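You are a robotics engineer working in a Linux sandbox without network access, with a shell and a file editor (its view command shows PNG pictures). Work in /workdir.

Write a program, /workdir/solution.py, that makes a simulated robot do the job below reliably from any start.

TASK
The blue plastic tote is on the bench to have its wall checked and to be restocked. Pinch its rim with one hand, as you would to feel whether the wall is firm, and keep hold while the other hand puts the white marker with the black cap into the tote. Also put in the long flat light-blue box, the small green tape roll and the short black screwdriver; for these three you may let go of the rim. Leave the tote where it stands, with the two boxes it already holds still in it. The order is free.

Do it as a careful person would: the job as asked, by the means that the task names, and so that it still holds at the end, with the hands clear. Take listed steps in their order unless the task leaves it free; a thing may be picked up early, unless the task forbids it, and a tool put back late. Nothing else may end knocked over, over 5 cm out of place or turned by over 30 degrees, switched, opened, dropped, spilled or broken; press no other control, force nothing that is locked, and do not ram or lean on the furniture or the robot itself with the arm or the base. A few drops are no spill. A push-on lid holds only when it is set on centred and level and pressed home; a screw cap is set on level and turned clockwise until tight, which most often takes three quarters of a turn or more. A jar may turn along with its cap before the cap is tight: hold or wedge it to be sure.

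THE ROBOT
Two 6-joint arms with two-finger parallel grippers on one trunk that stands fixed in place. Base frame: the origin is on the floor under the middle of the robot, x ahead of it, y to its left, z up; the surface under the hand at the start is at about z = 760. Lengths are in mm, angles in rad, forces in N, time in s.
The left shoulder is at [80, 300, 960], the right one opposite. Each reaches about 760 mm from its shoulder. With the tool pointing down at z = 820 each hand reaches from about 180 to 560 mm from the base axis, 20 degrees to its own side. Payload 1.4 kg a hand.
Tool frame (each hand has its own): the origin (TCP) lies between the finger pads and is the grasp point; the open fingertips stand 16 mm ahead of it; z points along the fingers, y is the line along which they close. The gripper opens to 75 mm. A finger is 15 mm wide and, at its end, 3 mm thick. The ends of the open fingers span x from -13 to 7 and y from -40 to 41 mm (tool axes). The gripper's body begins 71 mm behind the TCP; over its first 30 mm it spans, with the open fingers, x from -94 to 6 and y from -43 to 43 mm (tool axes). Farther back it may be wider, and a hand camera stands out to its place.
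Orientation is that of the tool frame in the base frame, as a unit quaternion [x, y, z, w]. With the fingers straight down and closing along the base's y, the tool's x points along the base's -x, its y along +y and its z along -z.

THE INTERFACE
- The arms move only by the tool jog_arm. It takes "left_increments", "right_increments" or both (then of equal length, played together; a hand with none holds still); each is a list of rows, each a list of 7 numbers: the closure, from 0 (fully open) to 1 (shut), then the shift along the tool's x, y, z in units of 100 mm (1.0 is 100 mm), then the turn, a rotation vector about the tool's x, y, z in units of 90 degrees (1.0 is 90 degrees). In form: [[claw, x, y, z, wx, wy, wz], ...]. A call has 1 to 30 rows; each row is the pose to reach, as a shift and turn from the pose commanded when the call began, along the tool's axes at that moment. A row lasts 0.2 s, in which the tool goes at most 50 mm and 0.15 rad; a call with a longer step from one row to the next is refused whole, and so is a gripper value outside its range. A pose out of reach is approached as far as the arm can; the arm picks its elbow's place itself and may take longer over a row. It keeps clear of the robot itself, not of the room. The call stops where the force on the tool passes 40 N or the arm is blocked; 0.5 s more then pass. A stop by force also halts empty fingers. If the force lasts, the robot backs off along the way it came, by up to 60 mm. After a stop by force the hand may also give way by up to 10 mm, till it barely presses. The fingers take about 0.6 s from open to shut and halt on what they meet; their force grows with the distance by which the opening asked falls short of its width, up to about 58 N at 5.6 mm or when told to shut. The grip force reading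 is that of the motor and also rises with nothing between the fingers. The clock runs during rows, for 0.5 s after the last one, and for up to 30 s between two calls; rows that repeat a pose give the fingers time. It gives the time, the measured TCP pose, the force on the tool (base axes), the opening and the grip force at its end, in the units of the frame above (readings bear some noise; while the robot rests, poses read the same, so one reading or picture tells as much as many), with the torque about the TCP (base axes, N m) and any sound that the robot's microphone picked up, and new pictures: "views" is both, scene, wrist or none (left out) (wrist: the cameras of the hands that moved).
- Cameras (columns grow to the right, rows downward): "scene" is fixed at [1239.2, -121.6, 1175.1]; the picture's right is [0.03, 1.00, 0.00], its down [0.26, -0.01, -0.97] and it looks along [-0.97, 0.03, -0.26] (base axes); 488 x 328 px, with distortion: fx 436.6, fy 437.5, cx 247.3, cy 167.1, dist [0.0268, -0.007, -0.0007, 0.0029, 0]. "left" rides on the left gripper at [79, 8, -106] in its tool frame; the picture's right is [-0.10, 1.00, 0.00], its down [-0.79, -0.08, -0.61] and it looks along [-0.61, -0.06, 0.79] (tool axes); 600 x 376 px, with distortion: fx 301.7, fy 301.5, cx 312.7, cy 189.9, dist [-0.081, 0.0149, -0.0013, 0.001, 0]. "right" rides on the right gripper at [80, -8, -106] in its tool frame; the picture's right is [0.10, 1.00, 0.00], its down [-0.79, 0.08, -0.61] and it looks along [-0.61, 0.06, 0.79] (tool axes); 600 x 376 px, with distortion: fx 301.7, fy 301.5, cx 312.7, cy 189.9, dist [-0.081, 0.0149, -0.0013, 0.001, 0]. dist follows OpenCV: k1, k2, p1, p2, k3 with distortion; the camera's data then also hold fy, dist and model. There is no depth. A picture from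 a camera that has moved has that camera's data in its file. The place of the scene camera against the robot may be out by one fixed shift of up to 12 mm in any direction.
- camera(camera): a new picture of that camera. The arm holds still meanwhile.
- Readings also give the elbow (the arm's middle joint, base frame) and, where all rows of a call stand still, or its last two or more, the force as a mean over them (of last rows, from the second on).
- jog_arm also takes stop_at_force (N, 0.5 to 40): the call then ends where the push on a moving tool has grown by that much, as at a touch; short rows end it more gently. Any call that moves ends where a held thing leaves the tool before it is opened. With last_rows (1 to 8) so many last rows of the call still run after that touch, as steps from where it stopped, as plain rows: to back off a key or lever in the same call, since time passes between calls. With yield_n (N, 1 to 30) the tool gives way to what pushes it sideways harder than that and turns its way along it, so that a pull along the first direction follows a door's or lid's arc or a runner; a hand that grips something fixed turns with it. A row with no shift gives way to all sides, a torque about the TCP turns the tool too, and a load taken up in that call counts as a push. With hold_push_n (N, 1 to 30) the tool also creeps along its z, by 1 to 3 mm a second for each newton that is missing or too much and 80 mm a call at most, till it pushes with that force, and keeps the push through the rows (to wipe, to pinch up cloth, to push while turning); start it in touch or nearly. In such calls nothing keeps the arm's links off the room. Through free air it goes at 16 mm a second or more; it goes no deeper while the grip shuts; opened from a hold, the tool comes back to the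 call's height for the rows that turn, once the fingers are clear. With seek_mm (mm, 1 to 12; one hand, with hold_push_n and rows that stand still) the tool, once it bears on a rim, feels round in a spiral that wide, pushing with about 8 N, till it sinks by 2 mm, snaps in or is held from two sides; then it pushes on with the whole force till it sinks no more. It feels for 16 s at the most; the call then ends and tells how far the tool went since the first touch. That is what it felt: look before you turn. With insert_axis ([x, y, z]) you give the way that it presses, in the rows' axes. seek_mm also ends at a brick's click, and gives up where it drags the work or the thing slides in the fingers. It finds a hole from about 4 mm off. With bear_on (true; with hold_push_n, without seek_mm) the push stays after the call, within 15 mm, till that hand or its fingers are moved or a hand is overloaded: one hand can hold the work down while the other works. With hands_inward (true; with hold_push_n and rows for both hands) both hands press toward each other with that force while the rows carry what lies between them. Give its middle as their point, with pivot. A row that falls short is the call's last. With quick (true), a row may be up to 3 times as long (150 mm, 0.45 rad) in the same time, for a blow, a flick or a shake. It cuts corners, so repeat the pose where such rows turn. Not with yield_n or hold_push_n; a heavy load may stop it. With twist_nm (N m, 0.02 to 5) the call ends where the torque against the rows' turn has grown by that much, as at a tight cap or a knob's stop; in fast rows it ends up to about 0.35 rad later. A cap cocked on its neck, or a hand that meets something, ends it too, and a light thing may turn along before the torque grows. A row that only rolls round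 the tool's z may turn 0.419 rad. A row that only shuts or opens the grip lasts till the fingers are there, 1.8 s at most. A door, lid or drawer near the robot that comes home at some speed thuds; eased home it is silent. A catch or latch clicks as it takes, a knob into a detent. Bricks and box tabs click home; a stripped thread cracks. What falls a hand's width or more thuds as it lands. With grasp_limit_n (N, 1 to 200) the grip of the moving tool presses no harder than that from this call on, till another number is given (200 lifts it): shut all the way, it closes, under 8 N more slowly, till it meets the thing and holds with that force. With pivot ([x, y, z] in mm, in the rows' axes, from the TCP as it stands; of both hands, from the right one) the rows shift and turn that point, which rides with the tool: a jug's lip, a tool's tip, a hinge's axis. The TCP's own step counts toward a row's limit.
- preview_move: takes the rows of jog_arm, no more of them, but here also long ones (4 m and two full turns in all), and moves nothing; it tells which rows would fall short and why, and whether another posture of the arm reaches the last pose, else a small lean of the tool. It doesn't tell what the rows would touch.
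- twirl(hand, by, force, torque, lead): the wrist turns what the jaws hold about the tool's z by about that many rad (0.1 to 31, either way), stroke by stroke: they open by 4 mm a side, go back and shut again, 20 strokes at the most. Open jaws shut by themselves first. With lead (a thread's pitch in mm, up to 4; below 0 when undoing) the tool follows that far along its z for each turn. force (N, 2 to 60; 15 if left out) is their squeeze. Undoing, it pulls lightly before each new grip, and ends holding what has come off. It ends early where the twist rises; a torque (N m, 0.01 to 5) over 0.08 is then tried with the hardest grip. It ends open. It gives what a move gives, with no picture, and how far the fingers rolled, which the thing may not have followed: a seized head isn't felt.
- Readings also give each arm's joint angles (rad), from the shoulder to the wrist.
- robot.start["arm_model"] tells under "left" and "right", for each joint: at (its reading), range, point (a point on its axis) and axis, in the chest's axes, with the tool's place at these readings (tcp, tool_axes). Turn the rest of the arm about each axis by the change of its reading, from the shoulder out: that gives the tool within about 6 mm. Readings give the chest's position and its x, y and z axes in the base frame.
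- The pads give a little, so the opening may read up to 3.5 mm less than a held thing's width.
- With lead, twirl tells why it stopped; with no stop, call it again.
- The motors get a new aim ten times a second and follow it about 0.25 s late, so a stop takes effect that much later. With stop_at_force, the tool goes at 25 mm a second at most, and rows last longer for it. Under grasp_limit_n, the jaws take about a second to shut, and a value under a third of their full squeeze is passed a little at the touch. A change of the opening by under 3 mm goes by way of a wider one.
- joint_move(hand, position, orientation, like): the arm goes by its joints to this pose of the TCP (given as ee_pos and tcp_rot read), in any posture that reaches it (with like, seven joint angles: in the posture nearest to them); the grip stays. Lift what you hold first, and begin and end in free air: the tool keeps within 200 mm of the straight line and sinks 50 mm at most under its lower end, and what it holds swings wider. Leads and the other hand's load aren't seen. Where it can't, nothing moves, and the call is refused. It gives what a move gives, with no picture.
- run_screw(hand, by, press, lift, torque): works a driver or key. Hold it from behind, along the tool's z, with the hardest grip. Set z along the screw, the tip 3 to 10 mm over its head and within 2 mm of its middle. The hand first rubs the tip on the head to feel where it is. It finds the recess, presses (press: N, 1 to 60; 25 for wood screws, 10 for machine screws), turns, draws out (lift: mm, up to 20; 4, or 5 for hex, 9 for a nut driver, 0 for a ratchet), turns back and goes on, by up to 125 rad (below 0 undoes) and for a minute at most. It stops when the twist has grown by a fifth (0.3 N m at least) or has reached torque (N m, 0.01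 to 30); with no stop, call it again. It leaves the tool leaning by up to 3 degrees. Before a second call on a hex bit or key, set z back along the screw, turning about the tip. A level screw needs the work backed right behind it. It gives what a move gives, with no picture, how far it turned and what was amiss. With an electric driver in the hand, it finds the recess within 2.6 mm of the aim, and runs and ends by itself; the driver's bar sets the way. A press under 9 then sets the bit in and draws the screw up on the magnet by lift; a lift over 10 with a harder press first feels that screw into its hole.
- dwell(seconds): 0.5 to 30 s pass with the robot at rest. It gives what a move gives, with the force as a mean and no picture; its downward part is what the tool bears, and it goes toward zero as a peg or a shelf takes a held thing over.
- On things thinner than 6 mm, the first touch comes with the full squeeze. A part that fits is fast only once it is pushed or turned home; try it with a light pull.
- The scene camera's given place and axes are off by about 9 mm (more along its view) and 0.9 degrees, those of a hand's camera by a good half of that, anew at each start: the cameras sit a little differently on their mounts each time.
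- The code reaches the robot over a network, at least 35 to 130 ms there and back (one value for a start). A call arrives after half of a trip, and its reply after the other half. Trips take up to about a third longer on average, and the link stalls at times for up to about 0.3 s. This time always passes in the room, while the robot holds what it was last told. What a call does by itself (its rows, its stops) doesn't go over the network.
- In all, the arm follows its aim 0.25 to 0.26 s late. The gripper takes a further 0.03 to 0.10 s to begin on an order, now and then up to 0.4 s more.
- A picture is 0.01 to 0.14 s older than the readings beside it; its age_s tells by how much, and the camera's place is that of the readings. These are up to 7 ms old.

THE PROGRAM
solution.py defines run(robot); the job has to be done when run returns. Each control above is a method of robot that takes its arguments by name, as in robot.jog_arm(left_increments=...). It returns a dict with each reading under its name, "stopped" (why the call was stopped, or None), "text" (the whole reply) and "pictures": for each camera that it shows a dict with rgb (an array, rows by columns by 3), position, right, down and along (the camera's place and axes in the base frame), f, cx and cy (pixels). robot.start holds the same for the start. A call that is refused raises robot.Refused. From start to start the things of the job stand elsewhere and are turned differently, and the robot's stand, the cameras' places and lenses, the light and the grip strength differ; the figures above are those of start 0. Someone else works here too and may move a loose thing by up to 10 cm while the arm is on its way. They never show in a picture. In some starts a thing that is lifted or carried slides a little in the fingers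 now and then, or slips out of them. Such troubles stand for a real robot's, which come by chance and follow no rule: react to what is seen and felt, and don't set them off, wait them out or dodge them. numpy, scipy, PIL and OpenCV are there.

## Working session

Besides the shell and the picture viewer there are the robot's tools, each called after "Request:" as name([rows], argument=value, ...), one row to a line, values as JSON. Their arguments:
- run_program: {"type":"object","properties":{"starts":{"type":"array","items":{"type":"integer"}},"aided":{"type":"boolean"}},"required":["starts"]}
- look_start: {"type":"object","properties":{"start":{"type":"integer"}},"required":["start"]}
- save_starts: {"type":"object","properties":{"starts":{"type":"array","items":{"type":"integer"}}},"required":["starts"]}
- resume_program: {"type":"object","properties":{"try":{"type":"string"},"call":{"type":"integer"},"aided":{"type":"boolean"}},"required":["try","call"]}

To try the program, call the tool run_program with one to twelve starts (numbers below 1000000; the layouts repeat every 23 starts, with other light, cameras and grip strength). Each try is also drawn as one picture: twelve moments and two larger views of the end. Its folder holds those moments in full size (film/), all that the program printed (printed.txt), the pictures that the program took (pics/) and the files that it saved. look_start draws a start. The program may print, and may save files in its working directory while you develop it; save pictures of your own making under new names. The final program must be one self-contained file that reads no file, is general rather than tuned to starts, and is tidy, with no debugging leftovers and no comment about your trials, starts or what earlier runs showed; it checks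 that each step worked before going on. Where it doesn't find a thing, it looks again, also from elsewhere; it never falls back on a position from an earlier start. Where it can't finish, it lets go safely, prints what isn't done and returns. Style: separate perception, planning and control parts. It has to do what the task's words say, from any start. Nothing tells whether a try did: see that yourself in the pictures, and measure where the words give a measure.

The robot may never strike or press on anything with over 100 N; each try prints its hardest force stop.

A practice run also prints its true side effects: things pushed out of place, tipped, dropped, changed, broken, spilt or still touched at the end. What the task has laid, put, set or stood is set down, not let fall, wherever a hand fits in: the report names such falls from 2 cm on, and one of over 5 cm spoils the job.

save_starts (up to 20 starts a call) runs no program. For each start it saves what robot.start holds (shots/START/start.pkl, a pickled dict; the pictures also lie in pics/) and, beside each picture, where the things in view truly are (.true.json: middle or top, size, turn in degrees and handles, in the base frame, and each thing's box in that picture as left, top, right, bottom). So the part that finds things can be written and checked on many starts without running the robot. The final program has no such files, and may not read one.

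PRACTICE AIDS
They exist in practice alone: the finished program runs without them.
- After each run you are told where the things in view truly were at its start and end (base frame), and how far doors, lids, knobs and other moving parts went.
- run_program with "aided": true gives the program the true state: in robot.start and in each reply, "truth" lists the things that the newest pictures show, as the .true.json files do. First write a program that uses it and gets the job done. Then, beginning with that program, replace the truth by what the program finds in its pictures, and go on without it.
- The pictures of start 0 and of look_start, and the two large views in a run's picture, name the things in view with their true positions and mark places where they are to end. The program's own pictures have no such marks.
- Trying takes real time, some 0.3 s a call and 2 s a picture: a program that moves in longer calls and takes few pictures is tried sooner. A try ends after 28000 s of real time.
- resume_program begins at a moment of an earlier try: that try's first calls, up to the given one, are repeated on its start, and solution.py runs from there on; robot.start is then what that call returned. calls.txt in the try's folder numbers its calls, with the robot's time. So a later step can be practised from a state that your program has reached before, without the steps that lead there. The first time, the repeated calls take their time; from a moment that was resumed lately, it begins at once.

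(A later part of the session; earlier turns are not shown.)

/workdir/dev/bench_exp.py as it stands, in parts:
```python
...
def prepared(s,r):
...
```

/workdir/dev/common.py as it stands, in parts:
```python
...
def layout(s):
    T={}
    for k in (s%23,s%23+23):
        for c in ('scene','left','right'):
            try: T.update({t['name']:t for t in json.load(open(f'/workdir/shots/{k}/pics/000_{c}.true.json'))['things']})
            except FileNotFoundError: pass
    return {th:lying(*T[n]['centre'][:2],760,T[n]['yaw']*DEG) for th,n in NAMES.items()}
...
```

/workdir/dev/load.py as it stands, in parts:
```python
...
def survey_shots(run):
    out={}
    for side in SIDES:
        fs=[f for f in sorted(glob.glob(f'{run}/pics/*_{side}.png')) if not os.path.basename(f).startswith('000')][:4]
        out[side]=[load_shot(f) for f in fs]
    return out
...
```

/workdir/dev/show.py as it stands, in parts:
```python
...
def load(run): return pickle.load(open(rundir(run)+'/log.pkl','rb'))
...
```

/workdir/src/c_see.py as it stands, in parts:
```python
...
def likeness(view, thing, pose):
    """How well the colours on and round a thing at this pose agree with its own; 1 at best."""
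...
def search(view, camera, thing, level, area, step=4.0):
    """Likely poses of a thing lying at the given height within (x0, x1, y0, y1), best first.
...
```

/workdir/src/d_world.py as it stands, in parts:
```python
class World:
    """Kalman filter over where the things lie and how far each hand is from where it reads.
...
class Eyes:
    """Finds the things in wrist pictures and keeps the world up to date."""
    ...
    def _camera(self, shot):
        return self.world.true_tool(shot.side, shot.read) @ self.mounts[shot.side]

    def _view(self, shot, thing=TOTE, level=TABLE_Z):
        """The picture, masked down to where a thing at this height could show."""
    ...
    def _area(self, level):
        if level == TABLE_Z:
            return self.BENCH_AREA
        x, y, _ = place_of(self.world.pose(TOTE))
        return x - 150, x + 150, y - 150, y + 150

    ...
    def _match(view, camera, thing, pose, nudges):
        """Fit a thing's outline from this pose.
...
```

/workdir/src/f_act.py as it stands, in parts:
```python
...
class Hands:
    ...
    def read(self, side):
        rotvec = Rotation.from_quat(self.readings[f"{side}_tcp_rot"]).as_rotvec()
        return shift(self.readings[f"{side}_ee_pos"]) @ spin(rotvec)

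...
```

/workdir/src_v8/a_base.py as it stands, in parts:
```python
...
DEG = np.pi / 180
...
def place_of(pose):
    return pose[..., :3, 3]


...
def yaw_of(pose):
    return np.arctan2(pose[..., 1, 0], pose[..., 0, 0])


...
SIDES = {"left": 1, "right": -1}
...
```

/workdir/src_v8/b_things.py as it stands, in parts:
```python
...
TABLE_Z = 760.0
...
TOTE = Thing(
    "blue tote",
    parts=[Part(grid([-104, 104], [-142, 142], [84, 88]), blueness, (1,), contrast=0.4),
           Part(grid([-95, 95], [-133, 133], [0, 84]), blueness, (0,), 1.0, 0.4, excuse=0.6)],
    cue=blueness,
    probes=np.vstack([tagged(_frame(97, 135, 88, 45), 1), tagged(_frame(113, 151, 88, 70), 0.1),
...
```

Request:
run_program(starts=[406,402,410], aided=true)

```text
start 406: the program ran to its end; ended at 240 s after 156 calls; force stops 0; side effects: none; picture: runs/033_start406/film.png
truly, at the start (base frame, mm): marker pen middle [429.0, -387.0, 769.0], turned 151.0 degrees; blue tote middle [418.0, -88.0, 804.0], turned -123.0 degrees; nozzle strip box middle [496.0, 229.0, 770.0], turned 84.0 degrees; insulating tape middle [448.0, 392.0, 769.0], turned -12.0 degrees; stubby screwdriver middle [450.0, -512.0, 776.0], turned -146.0 degrees; swab box middle [395.0, -124.0, 795.0], turned -33.0 degrees; lint-free foam pad middle [585.0, -375.0, 776.0]; blue print button middle [635.0, -262.0, 788.0], slid to -0.0 (shut 0.0, open 4.0); filter box middle [450.0, -57.0, 795.0], turned -33.0 degrees; ink cartridge middle [677.0, 210.0, 835.0], turned -90.0 degrees; proof printer power switch middle [700.0, -262.0, 790.0], turned to 90.0 degrees (shut 0.0, open 90.0); lab beaker middle [720.0, -380.0, 807.0], turned -90.0 degrees; bench scale tare button middle [584.0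, -575.0, 779.0], slid to -0.0 (shut 0.0, open 2.0); proof head middle [742.0, 210.0, 865.0], slid to 0.0 (shut 0.0, open 350.0); bench scale middle [670.0, -520.0, 769.0], turned -90.0 degrees; proof sheet middle [755.0, 440.0, 760.0], its own corners [[708.0, 517.0, 760.0], [697.0, 370.0, 760.0], [802.0, 363.0, 760.0], [813.0, 510.0, 760.0]], 100% lying open
truly, at the end (base frame, mm): marker pen middle [436.0, -101.0, 833.0], turned 147.0 degrees; blue tote middle [418.0, -89.0, 804.0], turned -123.0 degrees; nozzle strip box middle [437.0, -46.0, 836.0], turned 148.0 degrees; insulating tape middle [336.0, -95.0, 835.0], turned -132.0 degrees; stubby screwdriver middle [429.0, -154.0, 842.0], turned 148.0 degrees; swab box middle [391.0, -127.0, 795.0], turned -33.0 degrees; lint-free foam pad middle [585.0, -375.0, 776.0]; filter box middle [449.0, -58.0, 795.0], turned -33.0 degrees; blue print button middle [635.0, -262.0, 788.0], slid to -0.0 (shut 0.0, open 4.0); tool drawer middle [430.0, 310.0, 609.0], slid to 0.0 (shut 0.0, open 340.0); bench scale tare button middle [584.0, -575.0, 779.0], slid to -0.0 (shut 0.0, open 2.0)
truly, parts that move: blue print button slides from 0 (shut) to 4 (open) mm: -0 at the start, -0 to -0 on the way, -0 at the end; proof printer power switch turns from 0 (shut) to 90 (open) degrees: 90 at the start, 90 to 90 on the way, 90 at the end; bench scale tare button slides from 0 (shut) to 2 (open) mm: -0 at the start, -0 to -0 on the way, -0 at the end; proof head slides from 0 (shut) to 350 (open) mm: 0 at the start, 0 to 0 on the way, 0 at the end; cartridge drawer slides from 0 (shut) to 340 (open) mm: 0 at the start, 0 to 0 on the way, 0 at the end; tape drawer slides from 0 (shut) to 340 (open) mm: 0 at the start,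 0 to 0 on the way, 0 at the end; tool drawer slides from 0 (shut) to 340 (open) mm: 0 at the start, 0 to 0 on the way, 0 at the end
The marker is in the tote.
The light-blue box is in the tote.
The tape roll is in the tote.
The screwdriver is in the tote.

start 402: the program ran to its end; ended at 225 s after 146 calls; force stops 0; side effects: none; picture: runs/033_start402/film.png
truly, at the start (base frame, mm): marker pen middle [519.0, -236.0, 769.0], turned 116.0 degrees; blue tote middle [550.0, 33.0, 804.0], turned -171.0 degrees; nozzle strip box middle [532.0, 298.0, 770.0], turned -25.0 degrees; insulating tape middle [516.0, 414.0, 769.0], turned 175.0 degrees; stubby screwdriver middle [507.0, -456.0, 776.0], turned -43.0 degrees; swab box middle [508.0, 26.0, 795.0], turned -81.0 degrees; lint-free foam pad middle [685.0, -325.0, 776.0]; tool drawer middle [530.0, 360.0, 609.0], slid to 0.0 (shut 0.0, open 340.0); filter box middle [594.0, 30.0, 795.0], turned -81.0 degrees; blue print button middle [735.0, -212.0, 788.0], slid to -0.0 (shut 0.0, open 4.0); cartridge drawer middle [530.0, -90.0, 609.0], slid to 0.0 (shut 0.0, open 340.0); ink cartridge middle [777.0, 260.0, 835.0], turned -90.0 degrees; tape drawer middle [530.0, -540.0, 609.0], slid to 0.0 (shut 0.0, open 340.0); proof printer power switch middle [800.0, -212.0, 790.0], turned to 90.0 degrees (shut 0.0, open 90.0); bench scale middle [770.0, -470.0, 769.0], turned -90.0 degrees; lab beaker middle [820.0, -330.0, 807.0], turned -90.0 degrees
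truly, at the end (base frame, mm): marker pen middle [554.0, 14.0, 835.0], turned 99.0 degrees; blue tote middle [550.0, 33.0, 804.0], turned -171.0 degrees; nozzle strip box middle [602.0, 42.0, 836.0], turned -81.0 degrees; insulating tape middle [494.0, 90.0, 835.0], turned -173.0 degrees; stubby screwdriver middle [517.0, -17.0, 842.0], turned 99.0 degrees; swab box middle [508.0, 26.0, 795.0], turned -81.0 degrees; lint-free foam pad middle [685.0, -325.0, 776.0]
truly, parts that move: tool drawer slides from 0 (shut) to 340 (open) mm: 0 at the start, 0 to 0 on the way, 0 at the end; blue print button slides from 0 (shut) to 4 (open) mm: -0 at the start, -0 to -0 on the way, -0 at the end; cartridge drawer slides from 0 (shut) to 340 (open) mm: 0 at the start, 0 to 0 on the way, 0 at the end; tape drawer slides from 0 (shut) to 340 (open) mm: 0 at the start, 0 to 0 on the way, 0 at the end; proof printer power switch turns from 0 (shut) to 90 (open) degrees: 90 at the start, 90 to 90 on the way, 90 at the end; bench scale tare button slides from 0 (shut) to 2 (open) mm: -0 at the start, -0 to -0 on the way, -0 at the end; proof head slides from 0 (shut) to 350 (open) mm: 0 at the start, 0 to 0 on the way, 0 at the end
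The marker is in the tote.
The light-blue box is in the tote.
The tape roll is in the tote.
The screwdriver is in the tote.

start 410: the program ran to its end; ended at 271 s after 156 calls; force stops 0; side effects: none; picture: runs/033_start410/film.png
truly, at the start (base frame, mm): marker pen middle [469.0, -383.0, 769.0], turned -3.0 degrees; blue tote middle [499.0, -78.0, 804.0], turned 13.0 degrees; nozzle strip box middle [371.0, 249.0, 770.0], turned -101.0 degrees; insulating tape middle [487.0, 377.0, 769.0], turned -169.0 degrees; stubby screwdriver middle [472.0, -495.0, 776.0], turned -84.0 degrees; filter box middle [455.0, -78.0, 795.0], turned 103.0 degrees; lint-free foam pad middle [635.0, -375.0, 776.0]; tool drawer middle [480.0, 310.0, 609.0], slid to 0.0 (shut 0.0, open 340.0); swab box middle [541.0, -68.0, 795.0], turned 103.0 degrees; blue print button middle [685.0, -262.0, 788.0], slid to -0.0 (shut 0.0, open 4.0); cartridge drawer middle [480.0, -140.0, 609.0], slid to 0.0 (shut 0.0, open 340.0); ink cartridge middle [727.0, 210.0, 835.0], turned -90.0 degrees; proof printer power switch middle [750.0, -262.0, 790.0], turned to 90.0 degrees (shut 0.0, open 90.0); bench scale tare button middle [634.0, -575.0, 779.0], slid to -0.0 (shut 0.0, open 2.0); lab beaker middle [770.0, -380.0, 807.0], turned -90.0 degrees; proof head middle [792.0, 210.0, 865.0], slid to 0.0 (shut 0.0, open 350.0)
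truly, at the end (base frame, mm): marker pen middle [505.0, -90.0, 833.0], turned 103.0 degrees; blue tote middle [499.0, -78.0, 804.0], turned 13.0 degrees; nozzle strip box middle [449.0, -82.0, 836.0], turned 103.0 degrees; insulating tape middle [532.0, -4.0, 835.0], turned -171.0 degrees; stubby screwdriver middle [568.0, -104.0, 842.0], turned 104.0 degrees; filter box middle [455.0, -79.0, 795.0], turned 103.0 degrees; lint-free foam pad middle [635.0, -375.0, 776.0]; swab box middle [543.0, -68.0, 795.0], turned 103.0 degrees; tool drawer middle [480.0, 310.0, 609.0], slid to 0.0 (shut 0.0, open 340.0); blue print button middle [685.0, -262.0, 788.0], slid to -0.0 (shut 0.0, open 4.0)
truly, parts that move: tool drawer slides from 0 (shut) to 340 (open) mm: 0 at the start, 0 to 0 on the way, 0 at the end; blue print button slides from 0 (shut) to 4 (open) mm: -0 at the start, -0 to -0 on the way, -0 at the end; cartridge drawer slides from 0 (shut) to 340 (open) mm: 0 at the start, 0 to 0 on the way, 0 at the end; proof printer power switch turns from 0 (shut) to 90 (open) degrees: 90 at the start, 90 to 90 on the way, 90 at the end; bench scale tare button slides from 0 (shut) to 2 (open) mm: -0 at the start, -0 to -0 on the way, -0 at the end; proof head slides from 0 (shut) to 350 (open) mm: 0 at the start, 0 to 0 on the way, 0 at the end; tape drawer slides from 0 (shut) to 340 (open) mm: 0 at the start, 0 to 0 on the way, 0 at the end; cleaner spray bottle trigger turns from 0 (shut) to 20 (open) degrees: -0 at the start, -0 to -0 on the way, -0 at the end
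marker: the blue tote isn't seen where it was
The marker is in the tote.
The light-blue box is in the tote.
The tape roll is in the tote.
The screwdriver is in the tote.
```

```bash
cd /workdir && sed -n 1,75p runs/033_start410/trace.txt | cut -c1-210 | grep -v "^  #[0-9] \|^  #1[0-9] "; cat > dev/readings.py <<'E'
import json,sys,glob,os
for f in sorted(glob.glob(sys.argv[1]+'/pics/*.json')):
    j=json.load(open(f)); print(os.path.basename(f)[:-5],j['position'],end=' | ')
E
python dev/readings.py runs/032_start402; echo; sed -n 84,143p runs/032_start402/calls.txt | tr '\n' ';' | sed 's/ s jog_arm//g'
```

```text
== survey 
  #20 t26.1 r n3 d[-32.6 -53.7   9.6]  -> [275.5, -343.9, 997.6] gap 75.1 ff 0.1 F [-3.6, 1.2, -3.9] 
   DISCOVER blue tote | q0.71 s0.98 w1.00 v0.68 l0.73 at [ 554. -137.  772.] 105 err [ 55. -59.] -88 | q0.53 s0.96 w0.96 v0.63 l0.52 at [526. -80. 768.] 13 err [27. -2.] -0
   ADOPT blue tote q0.71 level 760 at [ 554. -137.  772.] 105 err [ 55. -59.] -88
      n/a blue tot at [ 554. -137.  760.] -75 err [ 55. -59.] -88 s0.68 w0.09 v0.60 l0.55 obs0
      n/a blue tot at [ 554. -137.  760.] -75 err [ 55. -59.] -88 s0.43 w0.07 v0.77 l0.58 obs1
      n/a blue tot at [ 554. -137.  760.] -75 err [ 55. -59.] -88 s0.11 w0.20 v0.15 l0.10 obs2
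      n/a blue tot at [ 554. -137.  760.] -75 err [ 55. -59.] -88 s0.28 w0.04 v0.29 l0.89 obs3
      n/a blue tot at [ 554. -137.  760.] -75 err [ 55. -59.] -88 s0.61 w0.17 v0.75 l0.72 obs4
      n/a blue tot at [ 554. -137.  760.] -75 err [ 55. -59.] -88 s0.18 w0.08 v0.86 l0.49 obs5
      SEE blue tot at [ 570. -130.  760.] -74 err [ 71. -52.] -87 s0.82 w0.65 v0.73 l0.73 obs6
      n/a blue tot at [ 570. -130.  760.] -74 err [ 71. -52.] -87 s0.70 w0.11 v0.78 l0.57 obs7
   DISCOVER tape roll | q0.95 s0.97 w0.96 v0.86 l1.00 at [496. 369. 764.] 0 err [ 9. -8.] -11
   ADOPT tape roll q0.95 level 760 at [496. 369. 764.] 0 err [ 9. -8.] -11
      SEE tape rol at [486. 371. 760.] -0 err [-1. -6.] -11 s0.97 w0.95 v0.86 l1.00 obs9
      SEE tape rol at [475. 380. 760.] -1 err [-12.   3.] -12 s0.92 w0.85 v1.00 l0.93 obs10
      SEE tape rol at [477. 378. 760.] -2 err [-10.   1.] -13 s0.99 w1.00 v1.00 l1.00 obs11
      n/a tape rol at [477. 378. 760.] -2 err [-10.   1.] -13 s0.00 w0.18 v1.00 l0.10 obs13
   DISCOVER light-blue box | q0.90 s0.97 w0.96 v1.00 l0.88 at [362. 251. 753.] -101 err [-9.  2.] 0 | q0.62 s0.86 w0.60 v0.89 l0.87 at [430. 381. 757.] -102 err [ 59. 132.] -1
   ADOPT light-blue box q0.90 level 760 at [362. 251. 753.] -101 err [-9.  2.] 0
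      SEE light-bl at [363. 250. 760.] -101 err [-8.  1.] 0 s0.99 w1.00 v1.00 l0.68 obs16
      SEE light-bl at [362. 249. 760.] -101 err [-9. -0.] 0 s0.99 w1.00 v0.56 l0.69 obs17
      SEE light-bl at [360. 248. 760.] -101 err [-11.  -1.] -0 s0.97 w0.96 v1.00 l0.88 obs18
      n/a light-bl at [360. 248. 760.] -101 err [-11.  -1.] -0 s0.58 w0.25 v1.00 l0.35 obs21
   DISCOVER marker | q0.93 s0.98 w1.00 v0.98 l0.90 at [ 495. -391.  771.] -5 err [26. -8.] -2 | q0.26 s0.75 w0.78 v0.50 l0.39 at [592.  58. 760.] -69 err [123. 441.] -66
   ADOPT marker q0.93 level 760 at [ 495. -391.  771.] -5 err [26. -8.] -2
      SEE marker at [ 496. -385.  760.] -7 err [27. -2.] -4 s0.94 w1.00 v0.42 l0.95 obs28
      SEE marker at [ 468. -376.  760.] -4 err [-1.  7.] -1 s0.94 w0.91 v0.72 l0.92 obs29
      SEE marker at [ 454. -390.  760.] -4 err [-15.  -7.] -1 s0.95 w0.95 v1.00 l0.86 obs30
      SEE marker at [ 454. -389.  760.] -4 err [-15.  -6.] -1 s0.95 w0.93 v0.97 l0.88 obs31
   DISCOVER screwdriver | q0.64 s0.80 w0.80 v1.00 l0.79 at [ 451. -507.  762.] -84 err [-21. -12.] -0 | q0.25 s0.62 w0.43 v0.54 l0.82 at [ 463. -378.  757.] 165 err [ -9. 117.] 69
   ADOPT screwdriver q0.64 level 760 at [ 451. -507.  762.] -84 err [-21. -12.] -0
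      SEE screwdri at [ 453. -504.  760.] -89 err [-19.  -9.] -5 s0.71 w0.54 v1.00 l0.58 obs36
      SEE screwdri at [ 452. -509.  760.] -88 err [-20. -14.] -4 s0.77 w0.73 v1.00 l0.78 obs38
      SEE screwdri at [ 454. -507.  760.] -87 err [-18. -12.] -3 s0.89 w0.82 v1.00 l0.69 obs39
== pinch_rim 
  #21 t54.3 l n15 d[ -11.8 -438.2   66.8]  -> [307.4, -95.9, 940.4] gap 75.0 ff 0.0 F [-6.1, 9.9, -3.6] 
      no  blue tot at [ 447. -145.  760.] -74 err [-52. -67.] -87 s0.35 w0.04 v0.82 l0.50 obs40
    obs40 left hand err [ 3. 12. -6.] [-2.3  0.8  1.1] change [-0.  0. -1.] [-0.2 -0.3 -0. ] tape
!! the blue tote isn't seen where it was
== put_back 
  #23 t59.6 l n17 d[-212.   437.4  -44.5]  -> [364.5, 383.5, 996.2] gap 75.0 ff 0.1 F [-5.7, -2.8, -3.4] 
  #25 t62.0 l n5 d[ 89.3  25.3 -70.5]  -> [259.8, 406.9, 1012.1] gap 75.0 ff 0.1 F [3.1, 2.3, 2.0] 
  #27 t65.2 l n9 d[  30.4 -211.4  -19.6]  -> [287.5, 197.1, 1020.2] gap 75.0 ff 0.0 F [-3.8, 3.0, -5.2] 
  #29 t67.8 l n6 d[ 81.4  58.6 -12.6]  -> [260.5, 287.2, 999.5] gap 75.0 ff 0.1 F [1.7, -1.4, 1.5] 
  #31 t69.8 l n3 d[-30.   55.7  10.1]  -> [289.3, 343.5, 997.3] gap 75.0 ff 0.1 F [-4.9, -1.5, -3.8] 
   DISCOVER blue tote | q0.81 s0.96 w0.97 v0.80 l0.74 at [483. -78. 764.] 14 err [-16.   0.] 1
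   ADOPT blue tote q0.81 level 760 at [483. -78. 764.] 14 err [-16.   0.] 1
      SEE blue tot at [486. -79. 760.] 12 err [-13.  -1.] -1 s0.98 w0.98 v0.32 l0.65 obs41
      SEE blue tot at [484. -77. 760.] 12 err [-15.   1.] -1 s0.95 w0.94 v0.20 l0.30 obs42
      SEE blue tot at [488. -83. 760.] 13 err [-11.  -5.] -0 s0.95 w0.93 v0.80 l0.56 obs43
      SEE blue tot at [487. -85. 760.] 13 err [-12.  -7.] -0 s0.99 w1.00 v0.63 l0.49 obs44
== pinch_rim 
  #32 t89.2 l n12 d[ -73.5 -326.6   83.7]  -> [387.3, 20.4, 933.1] gap 75.0 ff 0.1 F [-6.2, 5.9, -2.1] 
      SEE blue tot at [488. -82. 760.] 13 err [-11.  -4.] -0 s0.93 w0.78 v0.72 l0.72 obs45
    obs45 left hand err [ 8.  9. -3.] [-2.1  1.8  1.5] change [-1. -2.  6.] [-0.9  0.1  0.1] tape
  #34 t91.3 l n2 d[0. 0. 0.]  -> [387.2, 19.9, 932.7] gap 38.0 ff 0.1 F [-3.1, 4.3, -1.4] 
  #35 t92.5 l n3 d[-22.    6.3  46.7]  -> [419.6, 30.0, 897.3] gap 38.0 ff 0.0 F [1.5, -1.6, 1.4] 
      SEE blue tot at [489. -82. 760.] 13 err [-10.  -4.] -0 s0.99 w0.98 v0.50 l0.92 obs46
    obs46 left hand err [ 8.  8. -2.] [-2.1  1.9  1.5] change [-0. -0.  1.] [-0.2  0.   0.1]
  #37 t94.2 l n1 d[ 6.8  4.3 16.9]  -> [414.4, 33.1, 876.9] gap 38.0 ff 0.1 F [4.9, -4.7, 1.4] 
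  #38 t95.1 l n1 d[ 0.2 -0.4  7.1]  -> [415.4, 34.3, 869.7] gap 38.0 ff 0.1 F [4.6, -4.4, 1.3] 
  #39 t96.4 l n1 d[ 3.3 -0.9 15.6] F -> [417.3, 32.2, 856.7] gap 38.0 ff 0.1 F [1.3, -0.1, 2.0] 
      SEE blue tot at [489. -82. 760.] 13 err [-10.  -4.] -0 s0.93 w0.50 v0.45 l0.74 obs47
000_left [318.9, 307.4, 989.3] | 000_right [319.1, -307.3, 989.3] | 000_scene [1261.3, -448.0, 1241.0] | 003_left [238.3, 389.1, 1053.0] | 006_left [139.1, 378.9, 1088.3] | 008_left [188.2, 270.2, 1083.9] | 011_left [140.3, 298.8, 1085.4] | 015_right [236.0, -389.6, 1056.7] | 018_right [141.4, -374.3, 1088.1] | 020_right [188.9, -272.7, 1086.6] | 023_right [139.7, -296.8, 1081.0] | 027_left [379.0, 139.5, 1020.7] | 030_left [402.2, 147.8, 978.1] | 036_left [399.4, 150.3, 939.3] | 043_right [450.4, -222.0, 1054.0] | 046_right [476.7, -193.1, 938.2] | 051_right [478.6, -196.1, 898.9] | 058_right [477.8, -202.1, 1025.3] | 061_right [494.1, 59.1, 1017.4] | 071_right [474.7, 53.1, 1047.9] | 079_left [254.2, 436.1, 952.1] | 083_left [382.7, 379.0, 850.5] | 087_left [380.8, 373.9, 813.1] | 095_left [384.6, 378.2, 935.1] | 098_left [573.8, 206.9, 938.4] | 108_left [546.2, 277.7, 945.1] | 111_left [352.2, 423.3, 1005.0] | 114_left [403.8, 430.1, 901.7] | 118_left [405.7, 426.3, 862.4] | 124_left [409.5, 427.7, 987.8] | 127_left [379.0, 74.4, 975.1] | 137_left [347.2, 65.1, 1009.8] | 140_right [353.2, -319.9, 998.8] | 144_right [405.3, -372.1, 909.9] | 148_right [398.9, -372.0, 854.0] | 154_right [397.4, -368.0, 981.4] | 157_right [527.3, -153.7, 981.5] | 167_right [519.0, -194.4, 998.1] | 
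84 135.6;85 136.6;86 137.8;87 139.1;88 140.1;89 141.3;90 142.1;91 147.3;92 148.1;93 149.3;94 150.9;95 151.7;96 152.6;97 153.4;98 154.8;99 155.6;100 156.6;101 158.6;102 160.2;103 161.0;104 161.8;105 164.9;106 165.7;107 166.9;108 167.7;109 169.1;110 169.9;111 171.2;112 172.4;113 173.4;114 174.6;115 175.4;116 178.5;117 181.2;118 182.0;119 183.5;120 185.1;121 185.9;122 187.0;123 187.8;124 189.8;125 190.6;126 191.5;127 194.3;128 195.9;129 196.7;130 197.6;131 202.5;132 203.9;133 204.7;134 205.6;135 206.6;136 207.7;137 208.7;138 209.9;139 211.2;140 212.2;141 213.3;142 214.1;143 218.3;
```

```bash
cd /workdir && grep -v "^     \|^    obs\|^   ADOPT" runs/033_start402/trace.txt | cut -c1-170 | sed -n 22,190p
```

```text
  #24 t55.0 l n3 d[-14.6   7.5  48. ]  -> [502.2, 154.1, 892.0] gap 38.1 ff 0.1 F [-6.4, 1.6, 0.6] 
  #26 t56.7 l n1 d[ 2.8  4.6 12.5]  -> [501.4, 158.0, 876.6] gap 38.1 ff 0.0 F [1.2, 0.1, 1.3] 
  #27 t57.6 l n1 d[1.4 0.2 6.5]  -> [501.4, 158.6, 866.7] gap 38.1 ff 0.0 F [9.2, -3.5, 0.3] 
  #28 t58.7 l n1 d[ 3.  -0.2 12.5] F -> [500.9, 158.9, 857.0] gap 38.1 ff 0.1 F [-1.6, -0.4, 0.2] 
  #29 t59.5 l n1 d[ 0.4 -1.   3.2] F -> [501.9, 158.6, 854.5] gap 38.1 ff 0.2 F [1.5, -1.6, 0.9] 
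  #31 t61.3 l n1 d[ 4.2 -0.1  3.1] F -> [496.6, 158.7, 845.8] gap 38.1 ff 0.0 F [-0.9, 0.1, 0.6] 
  #32 t64.5 l n4 d[0. 0. 0.]  -> [497.2, 157.9, 846.1] gap 11.2 ff 22.6 F [2.3, -1.9, -1.0] 
== plan 
== pick_up marker right cost 2.9 spot [  2.5 -22. ] 90 tilt 22 slack 23 goal [542.7  12.8 845.7]
  #33 t72.0 r n14 d[-199.    85.5  110.9]  -> [496.0, -262.8, 934.7] gap 74.9 ff 0.0 F [3.9, 0.2, 0.8] 
  #35 t74.2 r n2 d[0. 0. 0.]  -> [494.6, -262.5, 934.9] gap 42.0 ff 0.0 F [-6.3, 0.2, -1.6] 
  #36 t75.8 r n5 d[-11.6  20.9 120.2]  -> [521.5, -235.3, 821.1] gap 42.0 ff 0.3 F [0.9, -0.5, 2.5] 
  #38 t77.5 r n1 d[-4.2 -4.  13. ]  -> [519.2, -235.7, 806.0] gap 42.0 ff 0.0 F [1.6, -1.0, 1.7] 
  #39 t78.4 r n1 d[-3.5 -1.4  7.7]  -> [520.3, -236.6, 798.0] gap 42.0 ff 0.0 F [0.0, 0.3, 1.5] 
  #40 t79.7 r n1 d[-4.1 -2.8 15.7] F -> [519.9, -237.2, 781.9] gap 42.0 ff 0.0 F [0.6, 0.0, 1.4] 
  #42 t81.5 r n1 d[-4.  -2.9  4.7] F -> [520.7, -239.3, 777.7] gap 42.0 ff 0.0 F [6.0, -0.2, 1.9] 
  #43 t82.3 r n1 d[-0.9 -2.1  1.2] F -> [520.5, -239.4, 777.8] gap 41.5 ff 0.1 F [7.0, -0.6, 2.6] 
  #44 t85.3 r n4 d[0. 0. 0.]  -> [515.3, -240.7, 776.2] gap 16.0 ff 20.9 F [-2.9, -0.2, 3.2] 
  #45 t86.9 r n5 d[  29.6   14.2 -123.9]  -> [516.4, -237.3, 890.3] gap 16.0 ff 21.6 F [-4.6, -0.6, -1.7] 
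    in hand marker [-1.1 -0.   0. ] [ 0.  -1.4  0.1]
  #47 t88.7 r n1 d[  3.6   1.5 -14.9]  -> [517.1, -239.1, 907.5] gap 16.0 ff 21.4 F [-5.1, 0.3, -2.2] 
== set_down marker right cost 2.9 spot [  2.5 -22. ] 90 tilt 22 slack 23 goal [542.3  11.9 845.7]
  #48 t91.1 r n9 d[213.1 141.5  76.7]  -> [550.3, 23.6, 902.6] gap 16.0 ff 21.4 F [-9.9, -4.9, -1.4] 
    in hand marker [-0.1 -0.2  0. ] [ 0.  -0.2 -0.1]
  #50 t92.9 r n1 d[-1.7 -3.5 10.6]  -> [550.3, 24.5, 885.5] gap 16.0 ff 21.5 F [6.3, 3.2, 1.7] 
  #51 t93.7 r n1 d[ 1.3 -0.2  2.2]  -> [550.5, 25.3, 880.3] gap 16.0 ff 21.0 F [5.1, 2.8, 0.7] 
  #52 t94.9 r n1 d[-2.8 -4.7 13.6] F -> [552.9, 27.1, 876.3] gap 16.0 ff 21.5 F [0.8, 0.7, 2.3] 
  #53 t96.3 r n1 d[-5.1 -8.7 15.9] F -> [551.1, 26.0, 860.0] gap 16.0 ff 21.7 F [-5.5, -2.6, 0.8] 
== release 
  #54 t97.5 r n2 d[0. 0. 0.]  -> [551.2, 26.0, 859.8] gap 29.3 ff 0.1 F [0.9, 0.4, 1.0] 
  #55 t98.7 r n3 d[  9.4  12.  -31.5]  -> [549.3, 25.6, 881.5] gap 29.3 ff 0.1 F [-3.7, -1.7, -2.3] 
  #56 t99.7 r n2 d[ 13.6  16.7 -47. ]  -> [551.7, 26.4, 944.7] gap 29.3 ff 0.1 F [-9.2, -3.7, -3.0] 
  #57 t101.0 r n1 d[ -6.9 -23.3 -11.6]  -> [526.3, 13.3, 934.5] gap 75.0 ff 0.0 F [7.8, 3.9, 1.6] 
  #59 t103.2 l n2 d[0. 0. 0.]  -> [497.1, 157.5, 846.7] gap 38.2 ff 0.1 F [-3.9, 0.6, -1.0] 
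  #60 t104.4 l n3 d[-16.9  -4.9 -76.9]  -> [498.4, 156.8, 918.9] gap 38.2 ff 0.1 F [-2.0, -0.1, -2.9] 
  #61 t107.0 l n10 d[ 145.7  218.8 -122. ]  -> [290.4, 341.4, 1003.5] gap 74.9 ff 0.0 F [4.0, -1.2, 1.0] 
== plan 
  #62 t111.4 r n18 d[-268.3 -235.1 -234.7]  -> [297.5, -343.8, 1004.3] gap 75.0 ff 0.2 F [5.1, 0.6, 3.7] 
== pick_up light-blue box left cost 6.9 spot [53.4  0. ] -90 tilt 41 slack 27 goal [585.2  74.9 844.7]
  #63 t114.0 l n7 d[-58.4  33.   98.7]  -> [371.7, 378.3, 928.0] gap 74.9 ff 0.1 F [0.5, -0.9, 1.6] 
  #65 t116.5 l n2 d[0. 0. 0.]  -> [371.5, 378.5, 927.9] gap 66.1 ff 0.0 F [-0.1, -1.3, 1.6] 
  #66 t118.5 l n7 d[-39.4  -6.4 171.4]  -> [495.8, 313.3, 824.1] gap 66.1 ff 0.0 F [-4.3, 0.1, 1.8] 
  #68 t120.3 l n1 d[4.  1.8 7.4]  -> [498.6, 313.1, 817.1] gap 66.1 ff 0.1 F [-4.2, -0.5, 1.1] 
  #69 t121.2 l n1 d[7.3 0.9 7. ]  -> [502.0, 314.2, 810.8] gap 66.1 ff 0.0 F [0.3, -0.8, 2.6] 
  #70 t122.0 l n1 d[ 6.3 -1.7  2.1]  -> [500.4, 313.6, 806.5] gap 66.1 ff 0.1 F [1.0, 0.0, 1.9] 
  #71 t122.8 l n1 d[ 2.5 -0.5 -0.2]  -> [497.9, 313.6, 804.7] gap 66.1 ff 0.2 F [1.1, -0.8, 2.4] 
  #72 t124.0 l n1 d[10.5  0.8 11.4] F -> [497.4, 313.1, 787.6] gap 66.1 ff 0.1 F [-1.0, 0.0, 1.7] 
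  #74 t125.9 l n1 d[1.1 2.7 4.5] F -> [498.2, 313.4, 784.5] gap 66.0 ff 0.1 F [-5.8, 0.0, 5.6] 
  #75 t126.8 l n1 d[-0.6  2.   1.8] F -> [498.6, 313.3, 784.6] gap 65.7 ff 0.1 F [-7.1, -0.2, 5.7] 
  #76 t129.7 l n4 d[0. 0. 0.]  -> [505.1, 316.9, 784.4] gap 45.6 ff 22.4 F [-1.7, -0.6, 2.6] 
  #77 t131.3 l n5 d[-88.9  -0.2 -90.2]  -> [502.3, 317.2, 892.6] gap 45.6 ff 22.5 F [0.8, -0.3, -3.4] 
  #78 t132.1 l n1 d[-12.2  -0.3 -13.2]  -> [501.6, 316.8, 911.0] gap 45.6 ff 22.3 F [0.2, -0.2, -4.1] 
    in hand light-blue box [-1.2  0.2 -0.1] [ 0.3  1.1 -0.4]
== set_down light-blue box left cost 6.9 spot [53.4  0. ] -90 tilt 41 slack 27 goal [584.6  73.9 844.7]
  #80 t135.8 l n11 d[-124.  -188.1  136.6]  -> [597.3, 75.7, 910.1] gap 45.6 ff 23.0 F [-13.6, 3.7, -3.1] 
    in hand light-blue box [ 0.1  0.2 -0. ] [-0.4  0.1  0.2]
  #82 t137.6 l n1 d[ 10.  -11.2  17.1]  -> [591.6, 70.0, 886.8] gap 45.6 ff 22.5 F [11.9, -2.5, 0.8] 
  #83 t138.5 l n1 d[2.5 0.  3.2]  -> [590.1, 69.1, 875.1] gap 45.6 ff 22.0 F [13.1, -2.6, -2.0] 
  #84 t139.5 l n1 d[7.4 0.6 7.4] F -> [590.9, 69.5, 865.4] gap 45.6 ff 22.5 F [8.1, -1.8, 0.0] 
  #85 t140.5 l n1 d[ 6.1 -0.2  6.2] F -> [592.4, 68.4, 865.5] gap 45.6 ff 22.4 F [7.5, -1.3, 0.3] 
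  #86 t141.4 l n1 d[ 6.6 -1.4  4.7] F -> [592.7, 67.9, 862.1] gap 45.6 ff 22.4 F [-10.8, 3.2, -0.6] 
  #87 t142.3 l n1 d[ 5.2 -1.2  2.4] F -> [592.9, 70.5, 858.8] gap 45.6 ff 22.8 F [-6.9, 1.9, -0.1] 
== release 
  #88 t143.5 l n2 d[0. 0. 0.]  -> [593.2, 69.8, 859.4] gap 57.6 ff 0.1 F [-1.9, 0.4, 0.8] 
  #89 t144.7 l n3 d[-23.7   5.8 -25. ]  -> [592.8, 69.0, 884.2] gap 57.6 ff 0.1 F [-4.9, 1.2, -2.6] 
  #90 t145.7 l n2 d[-30.4   5.6 -33.8]  -> [594.2, 69.9, 937.1] gap 57.6 ff 0.1 F [-8.9, 1.4, -2.3] 
  #91 t147.1 l n3 d[ 65.7 -10.  -50.4]  -> [567.9, 148.7, 917.7] gap 74.3 ff 0.0 F [-2.2, 0.1, -0.9] 
== plan 
== pick_up tape roll left cost 0.6 spot [-48.  66.] 0 tilt 15 slack 51 goal [477.   87.7 845.3]
  #93 t153.1 l n16 d[ 203.9  -50.1 -203.5]  -> [461.2, 418.2, 933.2] gap 74.3 ff 0.1 F [-3.3, -2.0, -3.0] 
  #95 t155.1 l n2 d[0. 0. 0.]  -> [461.2, 418.3, 933.2] gap 74.3 ff 0.1 F [-3.1, -1.4, -2.1] 
  #96 t156.7 l n5 d[-12.8   4.4 121.6]  -> [515.6, 424.7, 831.0] gap 74.3 ff 0.1 F [-6.1, -1.8, 1.4] 
  #98 t158.5 l n1 d[ 8.1 -6.5 19.1]  -> [515.4, 418.9, 812.5] gap 74.3 ff 0.1 F [2.6, 1.7, 1.7] 
  #99 t159.4 l n1 d[ 4.9 -0.9 10. ]  -> [513.0, 419.5, 800.9] gap 74.3 ff 0.0 F [3.8, 0.0, 1.6] 
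  #100 t160.7 l n1 d[ 4.  -1.3 15.9] F -> [514.7, 417.4, 783.8] gap 74.3 ff 0.0 F [0.4, 0.5, 1.0] 
  #102 t162.5 l n1 d[ 2.1 -0.3  3.5] F -> [514.0, 416.4, 780.8] gap 74.3 ff 0.1 F [-3.3, -0.8, 2.6] 
  #103 t164.5 l n4 d[0. 0. 0.]  -> [514.3, 417.0, 780.6] gap 61.3 ff 22.1 F [-4.1, -0.5, 3.3] 
  #104 t166.1 l n5 d[ -39.    -1.3 -120.6]  -> [511.8, 416.5, 887.1] gap 61.3 ff 21.4 F [-1.9, -0.5, -3.4] 
  #105 t166.9 l n1 d[ -5.4  -0.4 -18.9]  -> [512.1, 417.2, 908.7] gap 61.3 ff 21.9 F [-7.2, -1.9, -3.8] 
    in hand tape roll [-2.6  0.1  0.5] [ 0.4 -0.8 -0. ]
== set_down tape roll left cost 0.6 spot [-48.  66.] 0 tilt 15 slack 51 goal [476.9  87.9 845.3]
  #107 t171.0 l n12 d[  24.2 -335.8   22. ]  -> [486.5, 75.7, 903.8] gap 61.3 ff 22.0 F [-10.7, 6.7, -2.0] 
    in hand tape roll [-0.3  0.   0.2] [ 0.2  0.2 -0. ]
  #109 t173.0 l n1 d[ 2.5  7.  22.2]  -> [490.2, 80.7, 883.1] gap 61.3 ff 22.0 F [-11.4, 5.6, -1.8] 
  #110 t173.8 l n1 d[3.  2.2 8.9]  -> [490.9, 82.6, 873.8] gap 61.3 ff 21.7 F [1.8, -0.2, 1.9] 
  #111 t175.2 l n1 d[ 6.7  1.  16.9] F -> [489.1, 83.6, 856.6] gap 61.3 ff 21.7 F [0.0, -0.3, 1.4] 
  #112 t176.2 l n1 d[ 2.5 -0.8  8.7] F -> [490.5, 82.9, 847.5] gap 61.3 ff 21.7 F [5.2, -3.0, 4.3] 
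== release 
  #113 t177.4 l n2 d[0. 0. 0.]  -> [490.4, 83.2, 847.2] gap 74.0 ff 0.1 F [-0.3, -0.5, 1.1] 
  #114 t178.6 l n3 d[-10.5  -2.3 -33.2]  -> [488.9, 84.3, 867.7] gap 74.0 ff 0.0 F [3.6, -1.9, -1.0] 
  #115 t179.6 l n2 d[-16.6  -3.2 -55.4]  -> [488.5, 82.7, 925.0] gap 74.0 ff 0.0 F [-1.9, 0.7, -2.2] 
  #116 t180.6 l n2 d[ 33.9  -0.1 -15.1]  -> [453.5, 77.3, 932.4] gap 74.0 ff 0.1 F [6.2, -2.4, 1.9] 
== plan 
  #118 t184.6 l n11 d[  77.7  284.5 -112.4]  -> [292.5, 341.6, 1001.8] gap 74.0 ff 0.2 F [3.4, -0.4, 2.9] 
== pick_up screwdriver right cost 1.6 spot [-45.8 -44. ] 90 tilt 21 slack 42 goal [503.2 -51.2 845.4]
  #119 t187.3 r n8 d[-122.1  -47.9  109. ]  -> [444.2, -392.9, 936.4] gap 75.0 ff 0.1 F [-6.9, 1.0, -3.1] 
  #121 t189.7 r n2 d[0. 0. 0.]  -> [444.2, -393.9, 936.5] gap 59.9 ff 0.0 F [-2.7, 1.6, -0.5] 
  #122 t191.3 r n5 d[-25.4 -10.1 113.7]  -> [495.6, -448.7, 849.3] gap 59.9 ff 0.1 F [2.0, 1.1, 2.1] 
  #124 t193.0 r n1 d[12.6 -5.9 13.4]  -> [486.4, -448.5, 831.9] gap 59.9 ff 0.1 F [2.2, -0.5, 1.1] 
  #125 t193.8 r n1 d[3.2 1.2 8.9]  -> [488.0, -448.2, 824.3] gap 59.9 ff 0.1 F [0.0, 1.0, 1.8] 
  #126 t196.0 r n2 d[14.1 -0.9 30.5] F -> [486.3, -448.1, 789.1] gap 59.9 ff 0.1 F [-6.6, 3.2, 1.4] 
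  #128 t197.7 r n1 d[0.8 0.9 3.9] F -> [485.3, -447.9, 785.8] gap 59.9 ff 0.1 F [-3.9, 1.0, 2.8] 
  #129 t198.5 r n1 d[-1.2  1.8  1.3] F -> [486.2, -446.9, 785.6] gap 59.4 ff 0.0 F [-2.1, 0.1, 3.9] 
  #130 t201.3 r n4 d[0. 0. 0.]  -> [488.5, -448.0, 785.7] gap 35.0 ff 21.9 F [-3.1, 0.3, 2.5] 
  #131 t203.0 r n5 d[ -52.7    3.4 -118.9]  -> [483.7, -445.3, 895.6] gap 35.0 ff 21.8 F [-0.2, 0.2, -3.5] 
  #132 t203.8 r n1 d[ -7.2   0.3 -17.8]  -> [485.1, -445.5, 915.4] gap 35.0 ff 21.2 F [-3.9, 1.7, -3.5] 
    in hand screwdriver [-4.8 -0.   0.9] [-0.   2.6 -0.1]
== set_down screwdriver right cost 1.6 spot [-45.8 -44. ] 90 tilt 21 slack 44 goal [502.1 -52.2 845.4]
  #134 t209.3 r n20 d[217.6 257.8 -69.6]  -> [513.5, -109.4, 912.4] gap 35.0 ff 21.4 F [-7.1, -4.2, -2.6] 
  #135 t210.7 r n4 d[-62.6  14.7  24.7]  -> [519.4, -39.4, 909.1] gap 35.0 ff 21.9 F [-11.1, -6.7, -3.3] 
    in hand screwdriver [-1.  -0.  -2.9] [-0.   3.3 -0.2]
  #137 t212.7 r n1 d[ 1.5  9.7 19.2]  -> [512.7, -34.6, 890.0] gap 35.0 ff 21.1 F [-10.0, -6.3, -2.0] 
  #138 t213.6 r n1 d[3.1 0.4 8. ]  -> [515.3, -33.1, 883.6] gap 35.0 ff 21.2 F [3.1, 2.3, 1.0] 
  #139 t215.0 r n1 d[ 8.1  5.4 17.8] F -> [513.6, -33.0, 862.7] gap 35.0 ff 21.1 F [2.4, -0.7, 2.5] 
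  #140 t215.9 r n1 d[3.8 1.  6.3] F -> [513.2, -35.2, 853.2] gap 35.0 ff 21.6 F [-0.3, -0.2, -0.2] 
== release 
  #141 t217.2 r n2 d[0. 0. 0.]  -> [513.8, -33.5, 853.6] gap 47.1 ff 0.1 F [-0.4, 0.1, -0.7] 
  #142 t218.4 r n3 d[-12.6  -6.6 -32. ]  -> [511.7, -34.2, 878.0] gap 47.1 ff 0.2 F [1.2, 0.6, -0.5] 
  #143 t219.4 r n2 d[-18.6  -9.  -48.2]  -> [513.7, -33.9, 943.7] gap 47.1 ff 0.0 F [-10.2, -5.7, -2.7] 
  #144 t220.4 r n2 d[ 46.4  10.6 -10.1]  -> [509.9, -83.6, 922.5] gap 75.2 ff 0.0 F [3.1, 2.4, -0.2] 
== withdraw 
== put_back 
  #146 t225.4 r n17 d[ 170.4  223.5 -193.9]  -> [303.8, -339.9, 1006.3] gap 75.2 ff 0.1 F [4.1, 0.2, 2.3] 
```

```bash
cd /workdir && cat > solution.py <<'E'
def run(robot):
    print(robot.start.get("stopped"), robot.start["text"][:900])
E
cat > dev/tote_c.py <<'E'
exec(open('/workdir/dev/bench_exp.py').read().split("if __name__")[0])
def work2(o):
    s,r,b=o; _,e0=prepared(s,r); w=World(); e=Eyes(w); e.mounts=e0.mounts; e.bench_colours=b
    S=survey_shots(r); shots=[x for side in SIDES for x in reversed(S[side])]; C=[]
    for k,shot in enumerate(shots):
        view,camera=e._view(shot,TOTE,TABLE_Z),e._camera(shot)
        for pose in search(view,camera,TOTE,TABLE_Z,e._area(TABLE_Z)):
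            fit=e._match(view,camera,TOTE,pose,e.NUDGES[:7]); P=camera@fit.pose
            C.append(dict(k=k,level=TABLE_Z,P=P,s=fit.support,w=fit.weakest,v=fit.in_view,l=likeness(view,TOTE,fit.pose)))
    T=layout(s)[TOTE]
    return dict(run=r.split('/')[-1],n=0,thing=TOTE.name,truth=(place_of(T),yaw_of(T)/DEG),C=C)
if __name__=='__main__':
    with Pool(2) as p: R=p.map(work2,B,1)
    pickle.dump(R,open('/workdir/dev/tote_c.pkl','wb'))
E
export OMP_NUM_THREADS=1 OPENBLAS_NUM_THREADS=1; nohup python dev/tote_c.py > dev/tote_c.log 2>&1 &
```

```text
(no output)
```

Request:
resume_program(try="032_start402", call=86)

```text
start 402: the program ran to its end; ended at 138 s after 0 calls; force stops 1, the hardest at 40 N; side effects: none; picture: runs/034_start402/film.png
truly, at the start (base frame, mm): marker pen middle [519.0, -236.0, 769.0], turned 116.0 degrees; blue tote middle [550.0, 33.0, 804.0], turned -171.0 degrees; nozzle strip box middle [532.0, 298.0, 770.0], turned -25.0 degrees; insulating tape middle [516.0, 414.0, 769.0], turned 175.0 degrees; stubby screwdriver middle [507.0, -456.0, 776.0], turned -43.0 degrees; swab box middle [508.0, 26.0, 795.0], turned -81.0 degrees; lint-free foam pad middle [685.0, -325.0, 776.0]; tool drawer middle [530.0, 360.0, 609.0], slid to 0.0 (shut 0.0, open 340.0); filter box middle [594.0, 30.0, 795.0], turned -81.0 degrees; blue print button middle [735.0, -212.0, 788.0], slid to -0.0 (shut 0.0, open 4.0); cartridge drawer middle [530.0, -90.0, 609.0], slid to 0.0 (shut 0.0, open 340.0); ink cartridge middle [777.0, 260.0, 835.0], turned -90.0 degrees; tape drawer middle [530.0, -540.0, 609.0], slid to 0.0 (shut 0.0, open 340.0); proof printer power switch middle [800.0, -212.0, 790.0], turned to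 90.0 degrees (shut 0.0, open 90.0); bench scale middle [770.0, -470.0, 769.0], turned -90.0 degrees; lab beaker middle [820.0, -330.0, 807.0], turned -90.0 degrees
truly, at the end (base frame, mm): marker pen middle [554.0, 13.0, 835.0], turned 99.0 degrees; blue tote middle [550.0, 32.0, 804.0], turned -171.0 degrees; nozzle strip box middle [602.0, 43.0, 836.0], turned -80.0 degrees; insulating tape middle [516.0, 414.0, 769.0], turned 175.0 degrees; stubby screwdriver middle [507.0, -456.0, 776.0], turned -43.0 degrees; filter box middle [594.0, 30.0, 795.0], turned -81.0 degrees; swab box middle [508.0, 25.0, 795.0], turned -81.0 degrees; proof sheet middle [790.0, 80.0, 782.0], its own corners [[736.0, 153.0, 782.0], [739.0, 5.0, 782.0], [844.0, 7.0, 782.0], [841.0, 155.0, 782.0]], 100% lying open; ink cartridge middle [777.0, 260.0, 835.0], turned -90.0 degrees; cartridge drawer middle [530.0, -90.0, 609.0], slid to 0.0 (shut 0.0, open 340.0); proof head middle [842.0, 260.0, 865.0], slid to 0.0 (shut 0.0, open 350.0); blue print button middle [735.0, -212.0, 788.0], slid to -0.0 (shut 0.0, open 4.0); proof printer power switch middle [800.0, -212.0, 790.0], turned to 90.0 degrees (shut 0.0, open 90.0); tool drawer middle [530.0, 360.0, 609.0], slid to 0.0 (shut 0.0, open 340.0); proof head cable middle [959.0, 165.0, 986.0]; lint-free foam pad middle [685.0, -325.0, 776.0]
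truly, parts that move: tool drawer slides from 0 (shut) to 340 (open) mm: 0 at the start, 0 to 0 on the way, 0 at the end; blue print button slides from 0 (shut) to 4 (open) mm: -0 at the start, -0 to -0 on the way, -0 at the end; cartridge drawer slides from 0 (shut) to 340 (open) mm: 0 at the start, 0 to 0 on the way, 0 at the end; tape drawer slides from 0 (shut) to 340 (open) mm: 0 at the start, 0 to 0 on the way, 0 at the end; proof printer power switch turns from 0 (shut) to 90 (open) degrees: 90 at the start, 90 to 90 on the way, 90 at the end; proof head slides from 0 (shut) to 350 (open) mm: 0 at the start, 0 to 0 on the way, 0 at the end
None time_s: 137.8
left_ee_pos: [593.4, 67.6, 857.9]
left_tcp_rot: [0.61, 0.699, -0.179, 0.327]
left_contact_force: [0.4, -0.8, 1.4]
left_mean force: [2.0, -0.42, 1.3]
left_wrist_torque: [0.05, 0.06, 0.04]
left_finger_gap: 57.7
left_finger_force: 0.0
left_joint angles: [0.305, 0.946, 0.0, 1.037, 0.63, 0.991, -0.969]
left_elbow: [281.9, 228.6, 1115.2]
right_ee_pos: [298.0, -343.4, 1006.8]
right_tcp_rot: [0.014, 0.991, -0.006, 0.136]
right_contact_force: [0.7, 0.3, -0.1]
right_mean force: [-0.15, 0.26, -0.15]
right_wrist_torque: [0.04, 0.01, -0.02]
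right_finger_gap: 74.9
right_finger_force: 0.1
right_joint angles: [-0.176, -0.195, 0.0, 1.883, 1.182, 1.539, -0.145]
right_elbow: [32.0, -296.0, 1220.7]
left joints allow a turn about the tool's z of: [1.047, -3.142]
chest position: [-0.0, 0.1, 960.0]
chest axes: [[1.0, 0.0, 0.0], [0.0, 1.0, 0.0], [0.0, 0.0, 1.0]]
stops so far: 1, the hardest at 40
```

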